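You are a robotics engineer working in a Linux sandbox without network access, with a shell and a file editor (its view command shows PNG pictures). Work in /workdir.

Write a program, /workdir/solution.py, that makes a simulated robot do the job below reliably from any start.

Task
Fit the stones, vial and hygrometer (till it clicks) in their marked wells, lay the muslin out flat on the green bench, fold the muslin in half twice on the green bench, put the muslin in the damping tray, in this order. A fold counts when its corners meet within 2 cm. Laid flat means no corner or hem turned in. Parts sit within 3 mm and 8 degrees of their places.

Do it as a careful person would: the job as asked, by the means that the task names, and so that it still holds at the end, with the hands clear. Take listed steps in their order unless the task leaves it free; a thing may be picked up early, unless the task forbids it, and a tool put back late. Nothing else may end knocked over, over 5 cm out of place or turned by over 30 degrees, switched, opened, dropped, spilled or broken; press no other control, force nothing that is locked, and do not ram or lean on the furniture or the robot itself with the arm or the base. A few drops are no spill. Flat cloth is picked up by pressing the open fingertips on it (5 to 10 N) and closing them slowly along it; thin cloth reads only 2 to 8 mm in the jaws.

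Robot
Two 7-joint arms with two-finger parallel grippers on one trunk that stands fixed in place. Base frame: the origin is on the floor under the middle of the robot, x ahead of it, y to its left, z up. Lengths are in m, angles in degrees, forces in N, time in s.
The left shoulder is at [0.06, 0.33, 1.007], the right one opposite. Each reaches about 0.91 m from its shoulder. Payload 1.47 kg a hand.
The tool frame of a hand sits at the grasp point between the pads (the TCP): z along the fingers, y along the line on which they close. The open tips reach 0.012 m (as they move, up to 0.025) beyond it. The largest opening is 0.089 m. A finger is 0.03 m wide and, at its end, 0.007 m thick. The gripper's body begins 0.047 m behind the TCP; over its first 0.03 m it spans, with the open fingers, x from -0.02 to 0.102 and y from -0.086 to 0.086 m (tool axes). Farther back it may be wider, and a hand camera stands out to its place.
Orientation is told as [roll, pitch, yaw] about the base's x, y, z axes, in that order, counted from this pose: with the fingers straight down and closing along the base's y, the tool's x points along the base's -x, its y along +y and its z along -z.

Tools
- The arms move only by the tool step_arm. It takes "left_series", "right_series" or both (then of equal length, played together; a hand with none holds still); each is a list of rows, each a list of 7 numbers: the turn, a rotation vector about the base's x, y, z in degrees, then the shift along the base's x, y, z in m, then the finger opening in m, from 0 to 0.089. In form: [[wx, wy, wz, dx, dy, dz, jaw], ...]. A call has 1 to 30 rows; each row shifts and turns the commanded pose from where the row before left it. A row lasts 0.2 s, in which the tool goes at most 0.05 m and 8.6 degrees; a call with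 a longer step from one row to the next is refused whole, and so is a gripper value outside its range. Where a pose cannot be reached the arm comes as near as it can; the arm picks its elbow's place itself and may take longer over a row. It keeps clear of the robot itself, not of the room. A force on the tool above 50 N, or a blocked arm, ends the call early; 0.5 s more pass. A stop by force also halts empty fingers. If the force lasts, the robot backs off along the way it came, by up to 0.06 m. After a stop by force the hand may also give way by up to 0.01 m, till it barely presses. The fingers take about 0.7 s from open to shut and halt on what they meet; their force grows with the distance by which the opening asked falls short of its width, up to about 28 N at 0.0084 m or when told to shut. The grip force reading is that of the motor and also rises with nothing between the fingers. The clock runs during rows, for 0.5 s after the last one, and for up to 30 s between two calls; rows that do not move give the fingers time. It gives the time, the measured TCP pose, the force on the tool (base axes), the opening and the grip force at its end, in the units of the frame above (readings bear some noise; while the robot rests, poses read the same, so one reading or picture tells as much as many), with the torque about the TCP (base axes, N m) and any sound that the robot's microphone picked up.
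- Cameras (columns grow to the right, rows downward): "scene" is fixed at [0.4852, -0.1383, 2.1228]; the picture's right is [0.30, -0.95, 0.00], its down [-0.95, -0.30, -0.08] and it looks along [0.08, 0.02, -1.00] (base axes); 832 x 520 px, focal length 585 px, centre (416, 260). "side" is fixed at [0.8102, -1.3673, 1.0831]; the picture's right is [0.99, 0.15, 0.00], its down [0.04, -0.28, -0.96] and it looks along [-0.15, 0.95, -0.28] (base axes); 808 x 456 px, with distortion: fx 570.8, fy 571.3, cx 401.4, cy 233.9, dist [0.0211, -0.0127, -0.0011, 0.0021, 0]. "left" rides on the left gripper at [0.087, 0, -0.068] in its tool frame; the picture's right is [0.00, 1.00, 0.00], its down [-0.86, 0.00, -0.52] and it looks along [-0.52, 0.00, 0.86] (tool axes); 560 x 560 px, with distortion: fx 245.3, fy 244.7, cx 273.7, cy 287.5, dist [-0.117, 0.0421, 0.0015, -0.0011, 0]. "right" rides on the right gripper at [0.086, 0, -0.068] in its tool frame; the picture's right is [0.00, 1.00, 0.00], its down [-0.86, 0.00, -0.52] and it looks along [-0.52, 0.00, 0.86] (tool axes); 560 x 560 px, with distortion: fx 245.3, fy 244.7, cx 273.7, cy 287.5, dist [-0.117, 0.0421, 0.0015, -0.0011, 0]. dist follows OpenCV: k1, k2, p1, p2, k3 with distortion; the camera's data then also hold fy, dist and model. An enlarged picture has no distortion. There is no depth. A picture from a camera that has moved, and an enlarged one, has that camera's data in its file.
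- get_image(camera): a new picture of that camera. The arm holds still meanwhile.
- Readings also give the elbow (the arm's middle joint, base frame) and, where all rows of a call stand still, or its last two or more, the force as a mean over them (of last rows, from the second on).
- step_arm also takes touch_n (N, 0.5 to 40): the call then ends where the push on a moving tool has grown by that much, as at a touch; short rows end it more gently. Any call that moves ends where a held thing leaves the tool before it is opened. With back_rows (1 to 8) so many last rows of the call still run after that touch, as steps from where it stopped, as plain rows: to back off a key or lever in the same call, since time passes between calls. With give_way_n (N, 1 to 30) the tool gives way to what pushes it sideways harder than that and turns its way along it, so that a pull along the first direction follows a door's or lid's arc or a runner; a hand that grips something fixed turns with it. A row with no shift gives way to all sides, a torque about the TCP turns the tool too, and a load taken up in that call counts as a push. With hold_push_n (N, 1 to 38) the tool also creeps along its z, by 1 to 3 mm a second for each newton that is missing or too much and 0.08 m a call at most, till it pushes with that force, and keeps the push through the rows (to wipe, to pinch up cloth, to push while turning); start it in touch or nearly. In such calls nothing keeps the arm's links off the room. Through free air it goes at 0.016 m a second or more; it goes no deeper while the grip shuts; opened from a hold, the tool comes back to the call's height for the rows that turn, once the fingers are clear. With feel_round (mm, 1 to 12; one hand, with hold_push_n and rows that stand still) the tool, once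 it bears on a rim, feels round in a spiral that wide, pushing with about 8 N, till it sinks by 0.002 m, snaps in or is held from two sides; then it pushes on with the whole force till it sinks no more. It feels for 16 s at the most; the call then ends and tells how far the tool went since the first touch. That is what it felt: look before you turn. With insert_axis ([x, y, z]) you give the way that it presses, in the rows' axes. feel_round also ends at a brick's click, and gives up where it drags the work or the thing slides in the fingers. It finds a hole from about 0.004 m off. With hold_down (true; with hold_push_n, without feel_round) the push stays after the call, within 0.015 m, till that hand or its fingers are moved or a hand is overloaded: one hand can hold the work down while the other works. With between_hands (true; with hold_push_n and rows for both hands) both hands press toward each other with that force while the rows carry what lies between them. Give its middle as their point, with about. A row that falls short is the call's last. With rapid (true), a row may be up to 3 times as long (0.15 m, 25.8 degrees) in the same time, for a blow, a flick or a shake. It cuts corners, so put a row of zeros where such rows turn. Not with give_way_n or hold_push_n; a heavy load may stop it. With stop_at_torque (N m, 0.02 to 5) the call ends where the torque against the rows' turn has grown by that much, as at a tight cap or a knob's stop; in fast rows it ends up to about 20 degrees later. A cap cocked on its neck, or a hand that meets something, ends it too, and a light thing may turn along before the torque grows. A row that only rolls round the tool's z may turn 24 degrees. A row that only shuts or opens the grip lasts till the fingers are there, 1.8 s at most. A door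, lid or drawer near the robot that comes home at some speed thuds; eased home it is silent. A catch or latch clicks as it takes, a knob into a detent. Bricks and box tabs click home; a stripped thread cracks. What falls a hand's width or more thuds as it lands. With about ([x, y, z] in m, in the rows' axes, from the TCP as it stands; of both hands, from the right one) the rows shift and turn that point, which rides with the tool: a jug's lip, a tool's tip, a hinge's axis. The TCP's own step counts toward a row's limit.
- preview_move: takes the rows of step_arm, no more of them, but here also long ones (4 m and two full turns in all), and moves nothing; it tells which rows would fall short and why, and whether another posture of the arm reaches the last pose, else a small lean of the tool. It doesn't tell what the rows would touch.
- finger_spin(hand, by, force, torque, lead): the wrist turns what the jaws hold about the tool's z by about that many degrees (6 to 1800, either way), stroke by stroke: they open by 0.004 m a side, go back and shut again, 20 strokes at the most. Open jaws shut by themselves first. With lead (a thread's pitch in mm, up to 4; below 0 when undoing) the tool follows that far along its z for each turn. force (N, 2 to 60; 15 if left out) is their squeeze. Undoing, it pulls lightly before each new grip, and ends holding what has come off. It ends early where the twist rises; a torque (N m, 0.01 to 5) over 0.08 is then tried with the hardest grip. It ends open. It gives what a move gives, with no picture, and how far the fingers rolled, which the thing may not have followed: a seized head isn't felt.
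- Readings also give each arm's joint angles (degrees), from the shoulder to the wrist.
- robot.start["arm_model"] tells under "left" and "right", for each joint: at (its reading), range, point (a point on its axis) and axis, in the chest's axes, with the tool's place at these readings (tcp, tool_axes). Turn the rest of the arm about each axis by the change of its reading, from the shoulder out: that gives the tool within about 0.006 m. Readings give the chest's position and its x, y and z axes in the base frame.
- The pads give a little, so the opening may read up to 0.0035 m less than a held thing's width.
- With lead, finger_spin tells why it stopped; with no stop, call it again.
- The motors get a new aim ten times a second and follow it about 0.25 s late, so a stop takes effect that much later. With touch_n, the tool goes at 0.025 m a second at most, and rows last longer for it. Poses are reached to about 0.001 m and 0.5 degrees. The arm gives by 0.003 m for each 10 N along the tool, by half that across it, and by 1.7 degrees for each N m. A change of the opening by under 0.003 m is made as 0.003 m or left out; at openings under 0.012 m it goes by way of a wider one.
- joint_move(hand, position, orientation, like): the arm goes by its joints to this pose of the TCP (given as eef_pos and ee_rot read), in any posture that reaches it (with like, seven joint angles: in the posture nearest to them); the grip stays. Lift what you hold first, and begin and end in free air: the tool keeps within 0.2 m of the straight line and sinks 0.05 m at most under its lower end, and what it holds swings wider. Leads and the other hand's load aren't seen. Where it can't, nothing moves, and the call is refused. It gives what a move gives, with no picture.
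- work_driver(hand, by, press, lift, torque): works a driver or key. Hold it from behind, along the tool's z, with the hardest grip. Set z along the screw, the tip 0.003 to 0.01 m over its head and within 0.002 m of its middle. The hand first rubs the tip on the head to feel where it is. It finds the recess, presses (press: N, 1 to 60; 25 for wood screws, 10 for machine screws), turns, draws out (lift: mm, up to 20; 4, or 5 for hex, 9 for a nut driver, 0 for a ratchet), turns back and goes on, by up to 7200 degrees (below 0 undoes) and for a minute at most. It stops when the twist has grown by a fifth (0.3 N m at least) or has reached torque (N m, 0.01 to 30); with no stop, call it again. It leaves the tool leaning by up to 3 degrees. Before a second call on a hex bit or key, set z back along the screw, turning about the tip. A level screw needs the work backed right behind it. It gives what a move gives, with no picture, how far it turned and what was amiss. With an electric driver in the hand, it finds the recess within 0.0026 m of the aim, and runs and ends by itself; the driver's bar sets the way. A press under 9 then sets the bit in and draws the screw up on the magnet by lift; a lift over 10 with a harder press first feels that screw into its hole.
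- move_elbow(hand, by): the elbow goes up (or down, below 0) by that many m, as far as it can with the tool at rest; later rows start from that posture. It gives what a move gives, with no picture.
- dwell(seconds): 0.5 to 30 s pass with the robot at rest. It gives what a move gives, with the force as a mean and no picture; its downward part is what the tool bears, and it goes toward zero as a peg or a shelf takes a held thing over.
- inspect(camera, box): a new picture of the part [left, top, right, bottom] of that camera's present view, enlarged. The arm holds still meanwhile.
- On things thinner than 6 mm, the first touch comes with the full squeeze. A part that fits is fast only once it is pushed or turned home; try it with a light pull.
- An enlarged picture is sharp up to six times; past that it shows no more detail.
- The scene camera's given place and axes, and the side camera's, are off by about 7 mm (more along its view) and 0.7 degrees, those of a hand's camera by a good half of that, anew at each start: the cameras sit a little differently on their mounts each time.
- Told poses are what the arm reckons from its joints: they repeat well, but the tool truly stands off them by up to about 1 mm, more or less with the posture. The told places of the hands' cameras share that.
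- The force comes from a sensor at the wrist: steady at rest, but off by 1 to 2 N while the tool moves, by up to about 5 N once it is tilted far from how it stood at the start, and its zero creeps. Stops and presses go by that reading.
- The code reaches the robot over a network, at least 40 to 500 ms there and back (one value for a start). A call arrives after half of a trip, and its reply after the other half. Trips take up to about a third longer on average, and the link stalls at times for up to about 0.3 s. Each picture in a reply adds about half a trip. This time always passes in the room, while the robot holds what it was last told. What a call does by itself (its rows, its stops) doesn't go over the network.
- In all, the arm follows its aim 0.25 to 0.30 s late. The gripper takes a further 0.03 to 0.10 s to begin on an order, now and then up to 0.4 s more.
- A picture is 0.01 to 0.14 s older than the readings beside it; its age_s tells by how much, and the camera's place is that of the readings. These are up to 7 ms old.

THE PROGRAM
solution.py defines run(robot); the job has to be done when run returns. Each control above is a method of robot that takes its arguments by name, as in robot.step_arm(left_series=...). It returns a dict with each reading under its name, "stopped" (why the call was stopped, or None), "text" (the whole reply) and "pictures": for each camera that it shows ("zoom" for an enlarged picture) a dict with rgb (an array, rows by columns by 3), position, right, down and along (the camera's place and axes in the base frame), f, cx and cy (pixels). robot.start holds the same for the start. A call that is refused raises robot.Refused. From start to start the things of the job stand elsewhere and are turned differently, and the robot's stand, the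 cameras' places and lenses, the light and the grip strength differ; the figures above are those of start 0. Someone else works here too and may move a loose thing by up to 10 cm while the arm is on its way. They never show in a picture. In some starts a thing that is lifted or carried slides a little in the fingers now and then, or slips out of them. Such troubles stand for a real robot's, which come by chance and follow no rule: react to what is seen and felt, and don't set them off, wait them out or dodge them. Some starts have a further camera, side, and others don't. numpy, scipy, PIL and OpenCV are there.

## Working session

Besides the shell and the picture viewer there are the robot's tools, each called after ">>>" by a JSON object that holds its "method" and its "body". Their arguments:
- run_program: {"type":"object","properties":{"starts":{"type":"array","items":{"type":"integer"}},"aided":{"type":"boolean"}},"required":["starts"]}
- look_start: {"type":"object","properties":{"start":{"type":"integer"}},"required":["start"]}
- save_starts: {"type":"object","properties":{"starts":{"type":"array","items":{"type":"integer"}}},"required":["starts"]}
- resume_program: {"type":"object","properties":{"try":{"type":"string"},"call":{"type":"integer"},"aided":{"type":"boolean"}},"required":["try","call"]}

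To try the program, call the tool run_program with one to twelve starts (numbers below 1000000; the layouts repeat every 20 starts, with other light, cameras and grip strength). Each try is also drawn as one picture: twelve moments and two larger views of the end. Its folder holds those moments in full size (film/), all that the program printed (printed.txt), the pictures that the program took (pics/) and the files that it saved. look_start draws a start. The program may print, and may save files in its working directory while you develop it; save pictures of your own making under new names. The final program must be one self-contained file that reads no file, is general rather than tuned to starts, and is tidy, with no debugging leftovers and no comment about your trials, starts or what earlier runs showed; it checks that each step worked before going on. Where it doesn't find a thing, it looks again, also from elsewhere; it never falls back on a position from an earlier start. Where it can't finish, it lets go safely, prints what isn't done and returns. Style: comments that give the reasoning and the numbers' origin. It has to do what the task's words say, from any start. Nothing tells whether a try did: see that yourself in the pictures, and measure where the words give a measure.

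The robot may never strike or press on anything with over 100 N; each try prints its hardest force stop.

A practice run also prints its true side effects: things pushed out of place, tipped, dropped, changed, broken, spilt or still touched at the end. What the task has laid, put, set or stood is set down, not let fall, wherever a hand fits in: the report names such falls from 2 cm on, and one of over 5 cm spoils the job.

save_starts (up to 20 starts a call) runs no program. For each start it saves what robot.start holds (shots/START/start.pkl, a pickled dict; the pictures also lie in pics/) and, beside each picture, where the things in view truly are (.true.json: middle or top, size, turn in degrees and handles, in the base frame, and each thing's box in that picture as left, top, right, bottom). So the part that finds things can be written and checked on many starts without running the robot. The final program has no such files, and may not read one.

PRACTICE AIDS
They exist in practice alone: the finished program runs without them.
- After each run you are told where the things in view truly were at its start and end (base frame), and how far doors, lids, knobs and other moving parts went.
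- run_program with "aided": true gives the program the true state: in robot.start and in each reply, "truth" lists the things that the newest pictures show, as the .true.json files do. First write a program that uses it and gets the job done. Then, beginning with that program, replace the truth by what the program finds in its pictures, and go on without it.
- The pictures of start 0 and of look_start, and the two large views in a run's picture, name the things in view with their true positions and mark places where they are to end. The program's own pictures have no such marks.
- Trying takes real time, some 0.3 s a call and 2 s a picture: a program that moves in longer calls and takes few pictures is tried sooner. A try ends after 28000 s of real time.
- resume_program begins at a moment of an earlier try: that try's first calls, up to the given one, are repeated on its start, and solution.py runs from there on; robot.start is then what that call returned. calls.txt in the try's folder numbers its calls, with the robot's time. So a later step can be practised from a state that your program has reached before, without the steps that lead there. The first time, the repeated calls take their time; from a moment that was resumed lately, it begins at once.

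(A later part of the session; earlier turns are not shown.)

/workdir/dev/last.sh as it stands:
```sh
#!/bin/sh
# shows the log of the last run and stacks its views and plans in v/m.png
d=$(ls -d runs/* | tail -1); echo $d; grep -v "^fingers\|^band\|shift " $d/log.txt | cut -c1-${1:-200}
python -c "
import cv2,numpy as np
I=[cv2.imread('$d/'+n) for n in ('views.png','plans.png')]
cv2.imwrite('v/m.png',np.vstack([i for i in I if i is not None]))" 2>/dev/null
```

>>> {"method": "resume_program", "body": {"try": "029_start300", "call": 307, "aided": true}}

```text
start 300: the program ran to its end; ended at 582 s after 51 calls; force stops 0; side effects: none; picture: runs/035_start300/film.png
truly, at the start (base frame, m): damping tray middle [0.473, -0.455, 0.745], turned -3.0 degrees; clay stone middle [0.413, -0.562, 0.749], turned 177.0 degrees; clay stone middle [0.416, -0.494, 0.749], turned 177.0 degrees; clay stone middle [0.419, -0.427, 0.749], turned 177.0 degrees; water vial middle [0.528, -0.458, 0.774], turned 177.0 degrees; hygrometer middle [0.523, -0.558, 0.748], turned -3.0 degrees; muslin middle [0.637, 0.291, 0.752], its own corners [[0.654, 0.315, 0.734], [0.727, 0.339, 0.746], [0.583, 0.263, 0.768], [0.489, 0.279, 0.734]], 21% lying open; green bench top [0.68, -0.18, 0.73], turned -90.0 degrees; damper top [0.471, -0.498, 0.737], turned -3.0 degrees
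truly, at the end (base frame, m): damping tray middle [0.469, -0.456, 0.745], turned -4.0 degrees; clay stone middle [0.47, -0.325, 0.749], turned 176.0 degrees; clay stone middle [0.427, -0.321, 0.749], turned -177.0 degrees; clay stone middle [0.383, -0.319, 0.749], turned 176.0 degrees; water vial middle [0.513, -0.328, 0.774], turned 176.0 degrees; hygrometer middle [0.566, -0.331, 0.748], turned -4.0 degrees; muslin middle [0.466, -0.497, 0.739], its own corners [[0.555, -0.43, 0.74], [0.559, -0.43, 0.739], [0.558, -0.423, 0.738], [0.556, -0.421, 0.738]], 25% lying open; green bench top [0.68, -0.18, 0.73], turned -90.0 degrees; damper top [0.466, -0.499, 0.737], turned -4.0 degrees
```

```bash
cd /workdir; dev/last.sh
```

```text
runs/035_start300
LOOK 1  t528 a0.26 0.26 size [167, 174, 179, 181] gaps [0, 1, 6, 3] dent 1 true [2, 4, 6, 12, 13, 14]
   fit 204 0.79 0.33
   widths [0.0027] [[0.432, 0.027]] [141]
TRUE tow [[509, 160, 733], [512, 162, 731], [507, 167, 731], [497, 159, 731]] sides [4, 7, 13, 12] top 0.807 [0.087, 0.0027]
TRUE tow [[496, 54, 733], [497, 57, 731], [490, 58, 731], [486, 47, 731]] sides [4, 7, 12, 12] top 0.807 [0.087, 0.0027]
TRUE tow [[546, -52, 733], [547, -48, 731], [540, -49, 731], [538, -61, 731]] sides [5, 7, 12, 12] top 0.807 [0.087, 0.0027]
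TRUE tow [[616, -145, 733], [616, -142, 731], [609, -143, 731], [608, -155, 731]] sides [4, 7, 12, 13] top 0.807 [0.087, 0.0027]
TRUE tow [[662, -168, 733], [664, -166, 731], [657, -163, 731], [649, -173, 731]] sides [3, 8, 13, 14] top 0.807 [0.087, 0.0027]
TRUE tow [[714, -249, 733], [717, -249, 731], [714, -242, 731], [699, -243, 732]] sides [4, 8, 15, 16] top 0.807 [0.087, 0.0027]
TRUE tow [[676, -343, 733], [679, -343, 731], [678, -336, 731], [664, -332, 731]] sides [4, 7, 15, 16] top 0.803 [0.087, 0.0027]
TRUE tow [[592, -413, 768], [593, -414, 768], [591, -406, 764], [591, -403, 760]] sides [1, 9, 5, 13] top 0.787 [0.087, 0.0027]
TRUE tow [[558, -429, 740], [561, -429, 739], [560, -422, 738], [558, -420, 738]] sides [3, 7, 3, 9] top 0.769 [0.087, 0.0027]
stow True
LOOK 2 tray t581 a0.24 0.25 size [172, 157, 168, 180] gaps [4, 2, 7, 3] dent 2 true [3, 4, 7, 8, 9, 10]
```

View /workdir/v/m.png

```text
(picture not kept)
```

```bash
cd /workdir; cat src/a_arms.py src/b_eyes.py
```

```text
import itertools

import cv2
import numpy as np
from scipy import ndimage, optimize
from scipy.spatial.transform import Rotation

HANDS = ('left', 'right')
SHOULDER = {'left': np.array([0.06, 0.33, 1.007]), 'right': np.array([0.06, -0.33, 1.007])}
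OPEN = 0.089
BENCH_Z = 0.73
FINGERS_DOWN = np.diag([-1.0, 1.0, -1.0])      # the tool's axes at roll = pitch = yaw = 0


class Failed(Exception):
    """A step of the job could not be finished."""


# ---------------------------------------------------------------- plane geometry

def unit(v):
    v = np.asarray(v, float)
    return v / max(np.linalg.norm(v), 1e-12)


def length(v):
    return np.linalg.norm(v, axis=-1)


def heading(v):
    return float(np.degrees(np.arctan2(v[1], v[0])))


def toward(degrees):
    a = np.radians(degrees)
    return np.stack([np.cos(a), np.sin(a)], -1)


def wrap(degrees):
    return (degrees + 180.0) % 360.0 - 180.0


def cross(a, b):
    return a[..., 0] * b[..., 1] - a[..., 1] * b[..., 0]


def left_of(v):
    return np.stack([-v[..., 1], v[..., 0]], -1)


def at_height(xy, z):
    xy = np.asarray(xy, float)
    return np.concatenate([xy, np.broadcast_to(z, xy.shape[:-1])[..., None]], -1)


def other(hand):
    return 'left' if hand == 'right' else 'right'


# ---------------------------------------------------------------- moving the arms

def tip_length(jaw):
    """How far the fingertips reach beyond the TCP: they swing on an arc as they close."""
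    return float(np.interp(jaw, [0, 0.015, 0.03, 0.05, 0.07, OPEN],
                           [0.0243, 0.0249, 0.0248, 0.0227, 0.0185, 0.012]))


class Pose:
    """Place of the TCP, yaw, lean and opening. The yaw is not wrapped, so that it also tells
    which way round the wrist turns. The lean points where the fingers point, in degrees."""

    def __init__(self, p, yaw, lean=(0, 0), jaw=0.0):
        self.p, self.yaw = np.array(p, float), float(yaw)
        self.lean, self.jaw = np.array(lean, float), float(jaw)

    @classmethod
    def from_axes(cls, p, axes, near_yaw, jaw):
        z = axes[:, 2]
        lean = unit(z[:2]) * np.degrees(np.arctan2(length(z[:2]), -z[2]))
        upright = Rotation.from_rotvec([-lean[1], lean[0], 0], degrees=True).as_matrix()
        yaw = heading((upright @ axes @ FINGERS_DOWN)[:, 0])
        return cls(p, near_yaw + wrap(yaw - near_yaw), lean, jaw)

    @property
    def xy(self):
        return self.p[:2]

    @property
    def z(self):
        return self.p[2]

    @property
    def axes(self):
        lean = Rotation.from_rotvec([self.lean[1], -self.lean[0], 0], degrees=True)
        return (lean * Rotation.from_euler('z', self.yaw, degrees=True)).as_matrix() @ FINGERS_DOWN

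    def but(self, p=None, xy=None, z=None, yaw=None, lean=None, jaw=None):
        p = np.array(self.p if p is None else p, float)
        if xy is not None:
            p[:2] = xy
        if z is not None:
            p[2] = z
        return Pose(p, self.yaw if yaw is None else yaw, self.lean if lean is None else lean,
                    self.jaw if jaw is None else jaw)

    def mix(self, to, t):
        return Pose(self.p + t * (to.p - self.p), self.yaw + t * (to.yaw - self.yaw),
                    self.lean + t * (to.lean - self.lean), self.jaw + t * (to.jaw - self.jaw))


def azimuth(hand, p):
    return heading(np.asarray(p)[:2] - SHOULDER[hand][:2])


def spare_reach(hand, pose):
    """By the arm model the wrist lies 0.247 m behind the TCP and 0.076 m toward the shoulder,
    and can get 0.649 m away from the shoulder."""
    z, d = pose.axes[:, 2], pose.p - SHOULDER[hand]
    out = unit([d[0], d[1], 0])
    return 0.649 - length(d - 0.247 * z - 0.076 * unit(out - z * (out @ z)))


def leaned(hand, pose, way=None, most=60):
    """The pose, with the fingers leaning outward just so far that the arm reaches it."""
    way = unit(pose.xy - SHOULDER[hand][:2]) if way is None else np.asarray(way, float)
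    for angle in np.arange(0, most + 0.1, 2.5):
        result = pose.but(lean=pose.lean + angle * way)
        if spare_reach(hand, result) >= 0.02:
            break
    return result


class Arms:
    """Turns poses into rows of step_arm and keeps track of what was commanded."""

    def __init__(self, robot):
        self.robot, self.reply, self.heard, self.cmd = robot, robot.start, '', {}
        for hand in HANDS:
            wrist = self.reply[hand + '_joint angles'][6] * (1 if hand == 'left' else -1)
            place, width = self.reply[hand + '_eef_pos'], self.width(hand)
            self.cmd[hand] = Pose.from_axes(place, self.axes(hand), azimuth(hand, place) + 180 + wrist,
                                            width if width > 0.01 else 0.0)

    def axes(self, hand):
        turn = Rotation.from_euler('xyz', self.reply[hand + '_ee_rot'], degrees=True)
        return turn.as_matrix() @ FINGERS_DOWN

    def pose(self, hand):
        cmd = self.cmd[hand]
        return Pose.from_axes(self.reply[hand + '_eef_pos'], self.axes(hand), cmd.yaw, cmd.jaw)

    def width(self, hand):
        return self.reply[hand + '_width']

    def force(self, hand):
        return np.array(self.reply[hand + '_wrist_force'])

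    def wrist_yaw(self, hand, places, yaw, period=180, near=None):
        """Of the yaws that equal this one but for the period, the one nearest to `near` that the
        wrist can hold at all the places. Its stop lies where the yaw equals the arm's azimuth."""
        azimuths = [azimuth(hand, p) for p in np.atleast_2d(places)]
        low, high = max(azimuths) + 12, min(azimuths) + 348
        near = self.cmd[hand].yaw if near is None else near
        options = yaw + period * np.arange(-8, 9)
        beyond = np.maximum(np.maximum(low - options, options - high), 0)
        return float(np.clip(options[np.argmin(1000 * beyond + abs(options - near))], low, high))

    def play(self, paths, **options):
        """One row for each pose of the paths. Returns why the robot stopped early, or None."""
        for first in range(0, len(next(iter(paths.values()))), 30):
            series = {}
            for hand, path in paths.items():
                rows = series[hand + '_series'] = []
                for pose in path[first:first + 30]:
                    before, self.cmd[hand] = self.cmd[hand], pose
                    turn = Rotation.from_matrix(pose.axes @ before.axes.T).as_rotvec(degrees=True)
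                    rows.append([float(v) for v in (*turn, *(pose.p - before.p), np.clip(pose.jaw, 0, OPEN))])
            self.reply = self.robot.step_arm(**series, **options)
            self.heard += self.reply['text']
            extra = [l for l in self.reply['text'].split('\n') if not l.startswith(('time', 'left_', 'right_', 'chest', 'stopped')) and 'joints allow' not in l]  #DEV
            if extra: print('   TEXT', extra)  #DEV
            stopped = self.reply['stopped']
            open('joints.txt', 'a').write('%.1f %s\n' % (self.reply['time'], '  |  '.join('%s y%.0f l%s %s' % (self.cmd[h].p.round(2), self.cmd[h].yaw, self.cmd[h].lean.round(), np.round(self.reply[h + '_joint angles']).astype(int).tolist()) for h in HANDS)))  #DEV
            push = options.get('hold_push_n', 0)
            lag = max(length(self.pose(hand).p - self.cmd[hand].p) for hand in paths)
            if not stopped and not push and lag > 0.008: print('   lag', self.reply['time'], [(self.pose(h).p - self.cmd[h].p).round(3).tolist() for h in paths])  #DEV
            if not stopped and not push and lag > 0.03:
                stopped = 'the arm fell short'
            if stopped or push:
                for hand in paths:
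                    # A pushing tool has crept along its axis, and gives by 0.3 mm a newton.
                    reached = self.pose(hand)
                    self.cmd[hand] = reached.but(p=reached.p + 0.0003 * push * (not stopped) * reached.axes[:, 2])
            if stopped:
                if 'touch_n' not in options or 'force on the tool changed' not in stopped: print('   STOP', self.reply['time'], stopped)  #DEV
                return stopped
        return None

    def go(self, goals, step=0.045, turn=8.0, rest=0, **options):
        """Moves the hands together through their goals (a pose or a list of poses each)."""
        goals = {h: g if isinstance(g, list) else [g] for h, g in goals.items()}
        paths = {h: [self.cmd[h]] for h in goals}
        for k in range(max(map(len, goals.values()))):
            legs = {h: (paths[h][-1], g[min(k, len(g) - 1)]) for h, g in goals.items()}
            rows = max(max(length(b.p - a.p) / step, (abs(b.yaw - a.yaw) + length(b.lean - a.lean)) / turn, 1)
                       for a, b in legs.values())
            rows = int(np.ceil(rows - 1e-9))
            for h, (a, b) in legs.items():
                paths[h] += [a.mix(b, (i + 1) / rows) for i in range(rows)]
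        return self.play({h: path[1:] + [path[-1]] * rest for h, path in paths.items()}, **options)

    def unwind(self, hand):
        """While the upper arm stands upright, joints 1 and 3 can drift against each other toward
        their stops. This turns them back; it needs free air round the hand."""
        pose = self.pose(hand)
        if abs(self.reply[hand + '_joint angles'][2]) > 50 and pose.z > 0.95:
            print('   unwind', hand, self.reply[hand + '_joint angles'])  #DEV
            try:
                self.reply = self.robot.joint_move(hand=hand, position=pose.p.tolist(),
                                                   orientation=list(self.reply[hand + '_ee_rot']),
                                                   like=[azimuth(hand, pose.p), 0, 0, 110, 0, 75, 0])
            except self.robot.Refused:
                print('   REFUSED')  #DEV
                return
            self.cmd[hand] = self.pose(hand)

    def point(self, hand, in_tool):
        """Where a point that rides with the tool is now."""
        return self.pose(hand).p + self.axes(hand) @ in_tool

    def settle(self, hand, xy, in_tool=np.zeros(3)):
        """Brings that point over xy, taking out the millimetre or so by which the arm misses a pose."""
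        for _ in range(3):
            miss = xy - self.point(hand, in_tool)[:2]
            if length(miss) > 0.00025:
                self.go({hand: self.cmd[hand].but(xy=self.cmd[hand].xy + miss)})

    def touch_down(self, hand, lowest, force=3, step=0.004):
        """Lowers the hand till it feels something. Returns whether it did."""
        return bool(self.go({hand: self.cmd[hand].but(z=lowest)}, step=step, touch_n=force))


# ---------------------------------------------------------------- cameras

CAMERA_IN_TOOL = np.array([0.087, 0, -0.068])
CAMERA_AXES = np.array([[0, 1, 0], [-0.855, 0, -0.519], [-0.519, 0, 0.855]])     # right, down, along


class View:
    """A hand camera's picture with its place. `mount` corrects the told place: a shift and a
    rotation vector, both in the tool's axes. `white` is the bench's tint in this camera."""

    def __init__(self, picture, tool, mount, white):
        self.picture, self.tool, self.white, self.rgb = picture, tool, white, picture['rgb']
        tool_axes = tool.axes
        self.at = np.array(picture['position'], float) + tool_axes @ mount[:3]
        told = np.array([picture['right'], picture['down'], picture['along']], float)
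        self.axes = told @ Rotation.from_rotvec(tool_axes @ mount[3:6]).as_matrix().T
        self.focal = np.array([picture['f'], picture.get('fy') or picture['f']])
        self.centre = np.array([picture['cx'], picture['cy']]) - 0.5    # array indices are pixel middles
        self.dist = np.zeros(5) if picture.get('dist') is None else np.array(picture['dist'], float)

    def mounted(self, mount):
        return View(self.picture, self.tool, mount, self.white)

    def pixel(self, points):
        c = (np.asarray(points, float) - self.at) @ self.axes.T
        x, y = np.moveaxis(np.clip(c[..., :2] / np.maximum(c[..., 2:], 1e-4), -3, 3), -1, 0)
        k1, k2, p1, p2, k3 = self.dist
        r = x * x + y * y
        g = 1 + r * (k1 + r * (k2 + r * k3))
        return self.centre + self.focal * np.stack([x * g + 2 * p1 * x * y + p2 * (r + 2 * x * x),
                                                    y * g + p1 * (r + 2 * y * y) + 2 * p2 * x * y], -1)

    def holds(self, pixels, margin=1):
        size = np.array(self.rgb.shape[1::-1])
        return np.all((pixels >= margin) & (pixels <= size - 1 - margin), -1)

    def hit(self, pixels, z):
        """Where the pixels' rays meet the level plane at height z."""
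        seen = ((np.asarray(pixels, float) - self.centre) / self.focal).reshape(-1, 1, 2)
        ideal = cv2.undistortPointsIter(seen, np.eye(3), self.dist, None, None, (cv2.TERM_CRITERIA_COUNT, 20, 0))
        rays = at_height(ideal.reshape(np.shape(pixels)), 1.0) @ self.axes
        return self.at[:2] + rays[..., :2] * (z - self.at[2]) / rays[..., 2:]

    def cast(self, points, z):
        """Where points in space appear on the level plane at height z."""
        rays = np.asarray(points, float) - self.at
        return self.at[:2] + rays[..., :2] * (z - self.at[2]) / rays[..., 2:]


class Map:
    """A square of the bench as seen from straight above: columns along x, rows along y."""

    def __init__(self, centre, half, cell):
        self.origin, self.cell = np.asarray(centre, float)[:2] - half, cell
        self.size = int(round(2 * half / cell))
        steps = np.arange(self.size)
        self.places = self.xy(np.stack(np.meshgrid(steps, steps), -1))

    def xy(self, cells):
        return self.origin + np.asarray(cells, float) * self.cell

    def cells(self, xy):
        return (np.asarray(xy, float) - self.origin) / self.cell

    def draw(self, view, z):
        """The view laid on the plane at height z, and where it has anything to show."""
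        pixels = view.pixel(at_height(self.places, z)).astype(np.float32)
        return cv2.remap(view.rgb, pixels[..., 0], pixels[..., 1], cv2.INTER_LINEAR), view.holds(pixels)

    def tints(self, view, z, blur=1.0, shade=1.0):
        """How much warmer and yellower than the bench each place looks, and where that can be
        told: inside the picture, and at most `shade` darker than the bench (the fingers are black)."""
        image, shown = self.draw(view, z)
        warm, yellow, light = tints(image, blur)
        return warm - view.white[0], yellow - view.white[1], shown & (light > view.white[2] - shade)

    def region(self, polygon):
        mask = np.zeros((self.size, self.size), np.uint8)
        return cv2.fillPoly(mask, [np.round(self.cells(polygon) * 16).astype(np.int32)], 1, shift=4) > 0

    def outlines(self, mask):
        """Outer outlines of the mask's blobs, the largest first."""
        found = cv2.findContours(mask.astype(np.uint8), cv2.RETR_EXTERNAL, cv2.CHAIN_APPROX_NONE)[0]
        return [self.xy(c[:, 0]) for c in sorted(found, key=cv2.contourArea, reverse=True)]


def sample(image, pixels):
    return ndimage.map_coordinates(image, [pixels[..., 1], pixels[..., 0]], order=1, mode='nearest')


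def tints(rgb, blur):
    """Logarithms of red over green, of green over blue, and of the brightest of the three. The
    two ratios stay the same in light and shadow; a colour cast only adds a constant to them."""
    red, green, blue = np.moveaxis(np.log(cv2.GaussianBlur(rgb.astype(np.float32), (0, 0), blur) + 4), -1, 0)
    return red - green, green - blue, np.maximum(np.maximum(red, green), blue)


def area(outline):
    return abs(np.sum(cross(outline, np.roll(outline, -1, 0)))) / 2


def hull(points):
    return cv2.convexHull(np.asarray(points, np.float32))[:, 0].astype(float)


def depth_in(polygon, xy):
    """Distance from the polygon's outline: above zero inside it."""
    return cv2.pointPolygonTest(np.asarray(polygon, np.float32), (float(xy[0]), float(xy[1])), True)


class Eyes:
    """The two hand cameras. Only they are used: no arm hides their view, and their mounts can be measured."""

    def __init__(self, arms):
        self.arms, self.mount, self.white, self.lens = arms, {hand: np.zeros(6) for hand in HANDS}, {}, {}

    def look(self, hand, box=None):
        robot = self.arms.robot
        reply = robot.get_image(camera=hand) if box is None else robot.inspect(camera=hand, box=list(box))
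        self.truth = reply.get('truth')  #DEV
        picture = reply['pictures'][hand if box is None else 'zoom']
        if hand not in self.white:
            # Under any colour cast the bench is the one large thing with green above red and blue.
            warm, yellow, light = tints(picture['rgb'], 1.5)
            green = (warm < -0.07) & (yellow > 0.02) & (light > np.log(50))
            if green.mean() < 0.03:
                raise Failed('the green bench is not in view')
            self.white[hand] = [np.median(values[green]) for values in (warm, yellow, light)]
            self.lens[hand] = picture
        return View(picture, self.arms.pose(hand), self.mount[hand], self.white[hand])

    def zoom(self, hand, point, half):
        """An enlarged picture of what lies within `half` of the point."""
        tool = self.arms.pose(hand)
        told = dict(self.lens[hand], position=tool.p + tool.axes @ CAMERA_IN_TOOL)
        told.update(zip(('right', 'down', 'along'), CAMERA_AXES @ tool.axes.T))
        view = View(told, tool, self.mount[hand], None)
        size = len(view.rgb)
        reach = np.clip(view.focal[0] * half / ((point - view.at) @ view.axes[2]), size / 12, size / 2)
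        middle = np.clip(view.pixel(point), reach, size - reach)
        return self.look(hand, [int(v) for v in (*middle - reach, *middle + reach)])

    def pose_to_see(self, hand, camera, target, yaw=None):
        """Pose with the camera at a place, looking 12 degrees off the fingers' direction at the
        target, which then lies in the middle of what the gripper leaves free of the picture."""
        camera = np.asarray(camera, float)
        yaw = azimuth(hand, camera) + 180 if yaw is None else yaw
        sight, wanted = np.array([-np.sin(np.radians(12)), 0, np.cos(np.radians(12))]), unit(target - camera)
        lean = optimize.least_squares(lambda v: Pose(camera, yaw, v).axes @ sight - wanted, [0.1, 0.1]).x
        pose = Pose(camera, yaw, lean, OPEN)
        return leaned(hand, pose.but(p=camera - pose.axes @ CAMERA_IN_TOOL))

    def mount_by_fingers(self, hand, views):
        """Shifts the camera till the fully open fingers' known outline lies on their dark image."""
        view = views[0].mounted(np.zeros(6))
        axes = view.tool.axes
        grey = ndimage.gaussian_filter(np.mean([v.rgb[..., 1] for v in views], 0), 1.0)
        points, normals = [], []
        for side in (-1, 1):
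            y = side * self.arms.width(hand) / 2
            edge = view.tool.p + np.array([[0.015, y + side * 0.006, 0.012], [0.015, y, 0.012],
                                           [-0.015, y, 0.012], [-0.015, y, -0.008]]) @ axes.T
            for a, b, count in zip(edge, edge[1:], (6, 10, 10)):
                points += [a + t * (b - a) for t in np.linspace(0.2, 0.8, count)]
                normals += [side * left_of(unit(view.pixel(b) - view.pixel(a)))] * count
        points, normals = np.array(points), np.array(normals)

        def cost(shift):
            pixels = view.pixel(points - (shift @ axes.T)[..., None, :])
            near_out, near_in, far_out, far_in = (sample(grey, pixels + k * normals) for k in (1, -1, 3, -3))
            return -np.mean(np.clip((near_out - near_in) / (far_out + far_in + 10), -0.3, 0.3), -1)

        steps = np.linspace(-0.012, 0.012, 25)
        grid = np.stack(np.meshgrid(steps, steps, steps), -1).reshape(-1, 3)
        start = grid[np.argmin(cost(grid))]
        simplex = np.vstack([start, start + 0.0005 * np.eye(3)])
        best = optimize.minimize(cost, start, method='Nelder-Mead', options=dict(initial_simplex=simplex, xatol=2e-5))
        self.mount[hand] = np.r_[best.x, 0, 0, 0]
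        print('fingers', hand, (best.x * 1e3).round(1), round(-best.fun, 2))  #DEV
```

```bash
cd /workdir; cat src/g_sheet.py src/h_cloth.py
```

```text
# ---------------------------------------------------------------- seeing the muslin

SIDES = np.array([0.331, 0.353])        # the muslin's two sides
CLOTH_Z = BENCH_Z + 0.002


def evenly(outline, step=0.001):
    """The outline, smoothed, running anticlockwise, with a point each millimetre."""
    line = ndimage.gaussian_filter1d(outline, 1.2, axis=0, mode='wrap')
    if np.sum(cross(line, np.roll(line, -1, 0))) < 0:
        line = line[::-1]
    line = np.vstack([line, line[:1]])
    way = np.r_[0, np.cumsum(length(np.diff(line, axis=0)))]
    return np.stack([np.interp(np.arange(0, way[-1], step), way, values) for values in line.T], -1)


def cloth_mask(place, plan, view):
    """Where the view shows the muslin, and where it could. The muslin looks 0.25 warmer than the
    bench. So do the floor and the parts, which are left out, and the tray, which is 0.14 less yellow."""
    tray = place.tray
    z = CLOTH_Z + 0.01 * (tray.floor_at(plan.places.mean((0, 1))) == BAY_Z)
    warm, yellow, shown = plan.tints(view, z, 1.2, shade=1.3)
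    shown &= ndimage.binary_erosion(plan.region(place.bench), iterations=int(0.006 / plan.cell))
    shown &= ~plan.region(tray.xy([0, WELL_V] + [0.135, 0.052] * SQUARE))
    mask = (shown & (warm > 0.12) & ((yellow > 0) | ~plan.region(tray.outline(0.03)))).astype(np.uint8)
    return cv2.morphologyEx(mask, cv2.MORPH_OPEN, np.ones((3, 3), np.uint8)) > 0, shown


class Corner:
    """A tip of the muslin's outline. `hems` point from it along the outline, backward and forward.
    The score is 1 for a sharp right angle between long straight hems, and less for a fold's end."""

    def __init__(self, outline, index):
        self.index, self.p, count = index, outline[index], len(outline)
        self.hems, middles, straight = [], [], []
        for way in (-1, 1):
            near = outline[(index + way * np.arange(4, 32)) % count]
            middles.append(near.mean(0))
            hem = np.linalg.svd(near - middles[-1])[2][0]
            self.hems.append(hem * np.sign(hem @ (middles[-1] - self.p)))
            runs = (outline[(index + way * np.arange(3, k)) % count] for k in range(20, 90, 10))
            straight.append(sum(abs(cross(r - r[0], unit(r[-1] - r[0]))).max() < 0.0015 + 4e-5 * len(r) for r in runs))
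        back, forth = self.hems
        self.angle = np.degrees(np.arccos(np.clip(back @ forth, -1, 1)))
        apex = middles[0] + back * cross(middles[1] - middles[0], forth) / (cross(back, forth) + 1e-9)
        self.blunt = length(outline[(index + np.arange(-8, 9)) % count] - apex).min()
        self.score = (np.exp(-((self.angle - 90) / 18) ** 2 - (max(self.blunt - 0.002, 0) / 0.003) ** 2)
                      * (0.45 + 0.55 * min(straight) / 7))
        self.inward = unit(outline[(index + np.arange(-45, 46)) % count].mean(0) - self.p)


def corners_of(outline):
    """The places where the outline turns left by more than 22 degrees within 14 mm."""
    before, after = outline - np.roll(outline, 14, 0), np.roll(outline, -14, 0) - outline
    turn = np.degrees(np.arctan2(cross(before, after), np.sum(before * after, 1)))
    peaks = (turn == ndimage.maximum_filter1d(turn, 41, mode='wrap')) & (turn > 22)
    return [Corner(outline, index) for index in np.flatnonzero(peaks)]


def frame_of(outline):
    """The four points, anticlockwise, where the straight lines through the outline's sides meet."""
    box = cv2.boxPoints(cv2.minAreaRect(outline.astype(np.float32))).astype(float)
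    box = box if cross(box[1] - box[0], box[2] - box[1]) > 0 else box[::-1]
    lines = []
    for start, end, opposite in zip(box, np.roll(box, -1, 0), np.roll(box, 1, 0)):
        way = unit(end - start)
        along, inward = (outline - start) @ way, (outline - start) @ left_of(way)
        side = (abs(along / length(end - start) - 0.5) < 0.36) & (inward < length(opposite - start) / 2)
        if side.sum() < 10:
            return box
        slope, offset = np.polyfit(along[side], inward[side], 1)
        lines.append((start + offset * left_of(way), way + slope * left_of(way)))
    return np.array([p + u * cross(q - p, v) / cross(u, v) for (p, u), (q, v) in zip(lines[-1:] + lines, lines)])


class Sheet:
    """The muslin as seen from above. `open` is the share of its area that shows. Of its frame,
    `gaps` tell how far the cloth stays short of each corner, `dent` how far a side strays from
    its line, and `size` the lengths of the two short and the two long sides."""

    def __init__(self, outline):
        self.outline = evenly(outline)
        self.open = area(self.outline) / SIDES.prod()
        self.corners, self.frame = corners_of(self.outline), frame_of(self.outline)
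        self.centre = (self.outline.min(0) + self.outline.max(0)) / 2
        self.gaps = np.array([max(-depth_in(self.outline, p), 0) for p in self.frame])
        self.dent = max((abs(depth_in(self.frame, p)) for p in self.outline[::3]
                         if length(self.frame - p).min() > 0.04), default=1.0)
        sides = length(np.roll(self.frame, -1, 0) - self.frame)
        self.size = np.array(sorted((sides[0::2], sides[1::2]), key=sum))

    def flat_within(self, gap):
        """Whether no corner is drawn in by more than the gap, and no hem by about as much."""
        return self.gaps.max() <= gap and self.dent <= gap and (self.size.T >= SIDES - 0.003 - gap).all()


# ---------------------------------------------------------------- handling the muslin

PARKED = {'left': Pose([0.40, 0.50, 1.0], 180, jaw=OPEN), 'right': Pose([0.40, -0.50, 1.0], 180, jaw=OPEN)}
LET_GO_Z = 0.762                # the shut fingertips are then 7 mm over the bench


class Pinch:
    """Both fingertips land on the cloth, `jaw` apart about `middle`, and raise a pleat as they
    close. With `draw`, the finger that `way` points to stands still and the other comes to it."""

    def __init__(self, hand, middle, way, jaw, draw=True, lean=(0, 0)):
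        self.hand, self.middle, self.way, self.jaw = hand, np.array(middle, float), unit(way), jaw
        self.draw, self.lean, self.floor, self.yaw = draw, lean, BENCH_Z, None

    @property
    def pleat(self):
        return self.middle + self.draw * self.jaw / 2 * self.way

    def pose(self, above):
        """The fingertips so far above the cloth. The hand leans only about the line on which it
        closes, so that both tips come down together."""
        shoulder, across = SHOULDER[self.hand][:2], left_of(self.way)
        farthest = max(self.middle, self.pleat, key=lambda xy: length(xy - shoulder))
        across = across if across @ (farthest - shoulder) > 0 else -across
        pose = leaned(self.hand, Pose([*farthest, 0.76 + above], self.yaw or 0, self.lean, self.jaw), across, most=30)
        z = pose.axes[:, 2]
        tips = at_height(self.middle, self.floor + 0.002 + above + 0.015 * length(z[:2]))
        return pose.but(p=tips - tip_length(self.jaw) * z)

    def way_now(self, pose):
        return toward(heading(self.way) + pose.yaw - self.yaw)


def apart(a, b):
    """Distance between two convex outlines (or lines) that don't cross."""
    return min(-depth_in(one, p) for one, two in ((a, b), (b, a)) for p in two)


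def footprint(xy, yaw):
    """What a gripper and its camera cover, seen from above."""
    return xy + np.array([[0.04, -0.09], [0.04, 0.09], [-0.125, 0.09], [-0.125, -0.09]]) @ toward(np.array([yaw, yaw + 90]))


class Handler:
    """Sees, pinches, carries and lets go of the muslin. It is worked on between the tray and the
    bench's left edge, about the line y = middle."""

    def __init__(self, place):
        self.place, self.arms, self.eyes = place, place.arms, place.eyes
        # Nearer than 0.30 m the arms would meet the trunk.
        self.near = max(place.bench[:, 0].min() + 0.04, 0.30)
        # The vial stands as high as the gripper's body comes down, which reaches 0.125 m out.
        self.vial = place.tray.well(3)
        low, high = max(place.tray.outline(0.04)[:, 1].max(), self.vial[1] + 0.115), place.bench[:, 1].max() - 0.02
        self.middle, self.room = min((low + high) / 2, max(0.1, low + 0.21)), high - low
        self.expected, self.doubted, self.misses, self.holding = None, None, 0, []
        print('band', round(low, 3), round(high, 3), 'middle', round(self.middle, 3), 'near', round(self.near, 3))  #DEV

    def risen(self, hand, z):
        now = self.arms.cmd[hand]
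        return leaned(hand, now.but(z=max(now.z, z)))

    def travel(self, goals):
        """The hands rise and go to their goals. A hand without one makes room, unless it holds the cloth."""
        free = [hand for hand in HANDS if all(pinch.hand != hand for pinch in self.holding)]
        goals = {hand: goals.get(hand, [PARKED[hand]]) for hand in free}
        for _ in range(2):
            if not self.arms.go({hand: [self.risen(hand, 0.86)] + goals[hand] for hand in free}, step=0.048):
                return True
            self.arms.go({hand: self.risen(hand, 1.0) for hand in free})
            for hand in free:
                self.arms.unwind(hand)
        return False

    def look_at(self, hand, xy):
        """Takes the camera 0.5 m above xy, but no farther out than the arm can hold it upright."""
        out = xy - SHOULDER[hand][:2]
        camera = at_height(SHOULDER[hand][:2] + unit(out) * np.clip(length(out), 0.42, 0.56), BENCH_Z + 0.5)
        self.travel({hand: [self.eyes.pose_to_see(hand, camera, at_height(xy, BENCH_Z))]})
        for each in HANDS:
            self.arms.unwind(each)

    def blob(self, view, plan):
        found = plan.outlines(cloth_mask(self.place, plan, view)[0])
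        return found[0] if found and area(found[0]) > 0.004 else None

    def search(self):
        """Looks for the muslin in wide views, over one part of the bench after another."""
        plan = Map(self.place.bench.mean(0), 0.75, 0.003)
        for hand, x, y in (('left', 0.55, 0.25), ('right', 0.55, -0.05), ('left', 0.75, 0.1), ('right', 0.7, -0.4)):
            self.look_at(hand, np.array([x, y]))
            outline = self.blob(self.eyes.look(hand), plan)
            if outline is not None:
                return outline.mean(0)
        raise Failed('the muslin was not found on the bench')

    def look(self):
        """The muslin, seen whole. The right camera is the better measured one."""
        for _ in range(5):
            xy = self.search() if self.expected is None else self.expected
            hand = 'left' if xy[1] > self.middle + 0.1 else 'right'
            self.look_at(hand, xy)
            # This part of the picture is free of the fingers.
            view = self.eyes.look(hand, [100, 10, 450, 360])
            outline = self.blob(view, Map(xy, 0.4, 0.001))
            self.expected = None if outline is None else (outline.min(0) + outline.max(0)) / 2
            if outline is not None and view.holds(view.pixel(at_height(outline, CLOTH_Z)), 6).all():
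                sheet = Sheet(outline)
                report(self, view, sheet)  #DEV
                return sheet
            print('   look again')  #DEV
        raise Failed('the muslin could not be seen whole')

    def shift_seen(self, hand, sheet, xy, half):
        """How far the sheet lies off where it was seen, by a close look round xy; None if it has moved."""
        near, wide = Map(xy, half, 0.001), Map(xy, half + 0.02, 0.001)
        mask, shown = cloth_mask(self.place, near, self.eyes.zoom(hand, at_height(xy, CLOTH_Z), 1.2 * half))
        seen, known = (np.where(m, 1, -1).astype(np.float32) for m in (mask, wide.region(sheet.outline)))
        agree = cv2.matchTemplate(known, seen * shown, cv2.TM_CCORR) / max(shown.sum(), 1)
        shifts = 0.02 - 0.001 * np.indices(agree.shape)[::-1].reshape(2, -1).T
        # Along a straight hem any shift fits; the smallest is taken.
        best = np.argmax(agree.ravel() - 2 * length(shifts))
        print('   shift', hand, (shifts[best] * 1e3).round(), agree.ravel()[best].round(2))  #DEV
        return shifts[best] if agree.ravel()[best] > 0.75 and length(shifts[best]) < 0.017 else None

    def arrange(self, pinches):
        """Chooses the yaws. Returns whether the hands reach and keep clear of the tray and each other."""
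        for pinch in pinches:
            pinch.floor = self.place.tray.floor_at(pinch.middle)
            room = depth_in(self.place.tray.outline(), pinch.middle)
            if (spare_reach(pinch.hand, pinch.pose(0.06)) < 0.018 or length(pinch.middle - self.vial) < 0.11
                    or abs(room) < 0.035 or pinch.floor == STRIP_Z or pinch.middle[0] < 0.25):
                return False
        if len(pinches) == 1:
            pinch, = pinches
            pinch.yaw = self.arms.wrist_yaw(pinch.hand, pinch.middle, heading(pinch.way) + 90,
                                            near=azimuth(pinch.hand, pinch.middle) + 180)
            return True
        left, right = pinches
        turn = wrap(90 - heading(left.pleat - right.pleat))
        if abs(turn) > 70 or apart(*(np.array([SHOULDER[p.hand][:2], p.pleat]) for p in pinches)) < 0.16:
            return False
        options = []
        for pinch, side in zip(pinches, (1, -1)):
            # The wrist has to hold the yaw here, and all along the way on which the cloth is laid.
            later = [azimuth(pinch.hand, [x, self.middle + side * y]) - turn for x in (0.3, 0.75) for y in (0.08, 0.2)]
            stops = [azimuth(pinch.hand, pinch.middle), *later]
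            yaws = heading(pinch.way) + 90 + 180 * np.arange(-2, 4)
            options.append(yaws[(yaws > max(stops) + 10) & (yaws < min(stops) + 350)])

        def room(yaws):
            return min(apart(footprint(left.pleat, yaws[0]), footprint(right.pleat, yaws[1])), 0.1)

        yaws = max(itertools.product(*options), key=lambda y: room(y) - 1e-5 * sum(abs(np.array(y) - 180)), default=None)
        if yaws is None or room(yaws) < 0.025:
            return False
        left.yaw, right.yaw = yaws
        return True

    def land(self, pinches, sheet, half=0.06):
        """Sets the fingertips on the cloth. Returns False if it isn't where it was seen."""
        arms = self.arms
        if not self.travel({p.hand: [p.pose(0.14).but(jaw=OPEN), p.pose(0.06).but(jaw=OPEN)] for p in pinches}):
            return False
        for pinch in pinches if sheet else []:
            shift = self.shift_seen(pinch.hand, sheet, pinch.middle, half)
            if shift is not None:
                pinch.middle += shift
            elif self.doubted is None or length(self.doubted - sheet.centre) > 0.01:
                # A tall heap looks different from near by. If it is seen here again, it has not moved.
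                self.doubted = sheet.centre
                return False
        arms.go({p.hand: [p.pose(0.04), p.pose(0.012)] for p in pinches}, step=0.02)
        return all(arms.touch_down(p.hand, p.pose(-0.01).z) for p in pinches)

    def pinch(self, pinches, sheet, least=0.0013, half=0.06, press=True):
        """Pinches and lifts by 3 cm. Returns whether all hold; if not, all that is held is let go.
        A ridge that already stands is taken without pressing, which could slide its layers apart."""
        arms, more = self.arms, self.misses % 3
        for pinch in pinches:
            # After a miss the fingers take in more cloth, farther from its edge.
            pinch.jaw += 0.01 * more
            pinch.middle += 0.009 * more * pinch.draw * pinch.way
        if not self.land(pinches, sheet, half):
            self.let_go(smooth=True)
            return False
        paths = {}
        for pinch in pinches:
            pose, drawn = arms.cmd[pinch.hand], pinch.pleat - pinch.middle
            pose = pose if press else pose.but(z=pose.z + 0.005)
            jaws = [pinch.jaw] * 3 + [*np.linspace(pinch.jaw, 0.014, 7)[1:], 0, 0]
            paths[pinch.hand] = [pose.but(jaw=jaw, xy=pose.xy + (1 - jaw / pinch.jaw) * drawn) for jaw in jaws]
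        arms.play(paths, **({'hold_push_n': 8 + more} if press else {}))
        arms.go({p.hand: arms.cmd[p.hand].but(z=arms.cmd[p.hand].z + 0.03) for p in pinches})
        print('   widths', [arms.width(p.hand) for p in pinches], [p.middle.round(3).tolist() for p in pinches], [round(p.yaw) for p in pinches])  #DEV
        held = all(arms.width(p.hand) > least for p in pinches)
        self.misses, self.holding = 0 if held else self.misses + 1, self.holding + pinches
        if not held:
            self.let_go(smooth=True)
        return held

    def carry(self, stations, **options):
        """Moves through the stations (a pose for each hand). If the cloth slips from a hand or an
        arm is stopped, what is still held is set down in the middle. Returns whether all went well."""
        arms, pinches = self.arms, self.holding
        stopped = arms.go({p.hand: [leaned(p.hand, each[p.hand]) for each in stations] for p in pinches}, **options)
        if not stopped and all(arms.width(p.hand) > 0.0005 for p in pinches):
            return True
        print('   LOST', stopped, [arms.width(p.hand) for p in pinches])  #DEV
        middle = np.mean([arms.cmd[p.hand].xy for p in pinches], 0)
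        over = {p.hand: arms.cmd[p.hand].but(xy=arms.cmd[p.hand].xy - middle + [0.5, self.middle], lean=(0, 0),
                                             z=max(arms.cmd[p.hand].z, 1.0)) for p in pinches}
        arms.go({hand: [arms.cmd[hand].but(z=pose.z), leaned(hand, pose), leaned(hand, pose.but(z=0.78))]
                 for hand, pose in over.items()}, step=0.03)
        self.let_go()
        self.expected = None
        return False

    def let_go(self, smooth=False, then=None):
        """Opens as the pinch closed, backward. To smooth, the fingertips press meanwhile and so
        spread the pleat, whose crease would stay otherwise; `then` is a last stroke for each hand."""
        arms, paths, pinches, self.holding = self.arms, {}, self.holding, []
        if not pinches:
            return
        for pinch in pinches:
            if smooth:
                arms.touch_down(pinch.hand, pinch.floor + 0.015, force=2.5)
            pose = arms.cmd[pinch.hand]
            back = -pinch.way_now(pose) * pinch.draw / 2
            path = [pose] * (2 if smooth else 0) + [pose.but(jaw=jaw, xy=pose.xy + jaw * back)
                                          for jaw in np.linspace(0.014, pinch.jaw + 0.004, 6)]
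            if then:
                path += [path[-1].but(xy=path[-1].xy + part * then[pinch.hand]) for part in np.linspace(0.2, 1, 5)]
            paths[pinch.hand] = path
        arms.play(paths, **({'hold_push_n': 4} if smooth else {}))
        arms.go({p.hand: self.risen(p.hand, 0.82) for p in pinches}, step=0.02)
```

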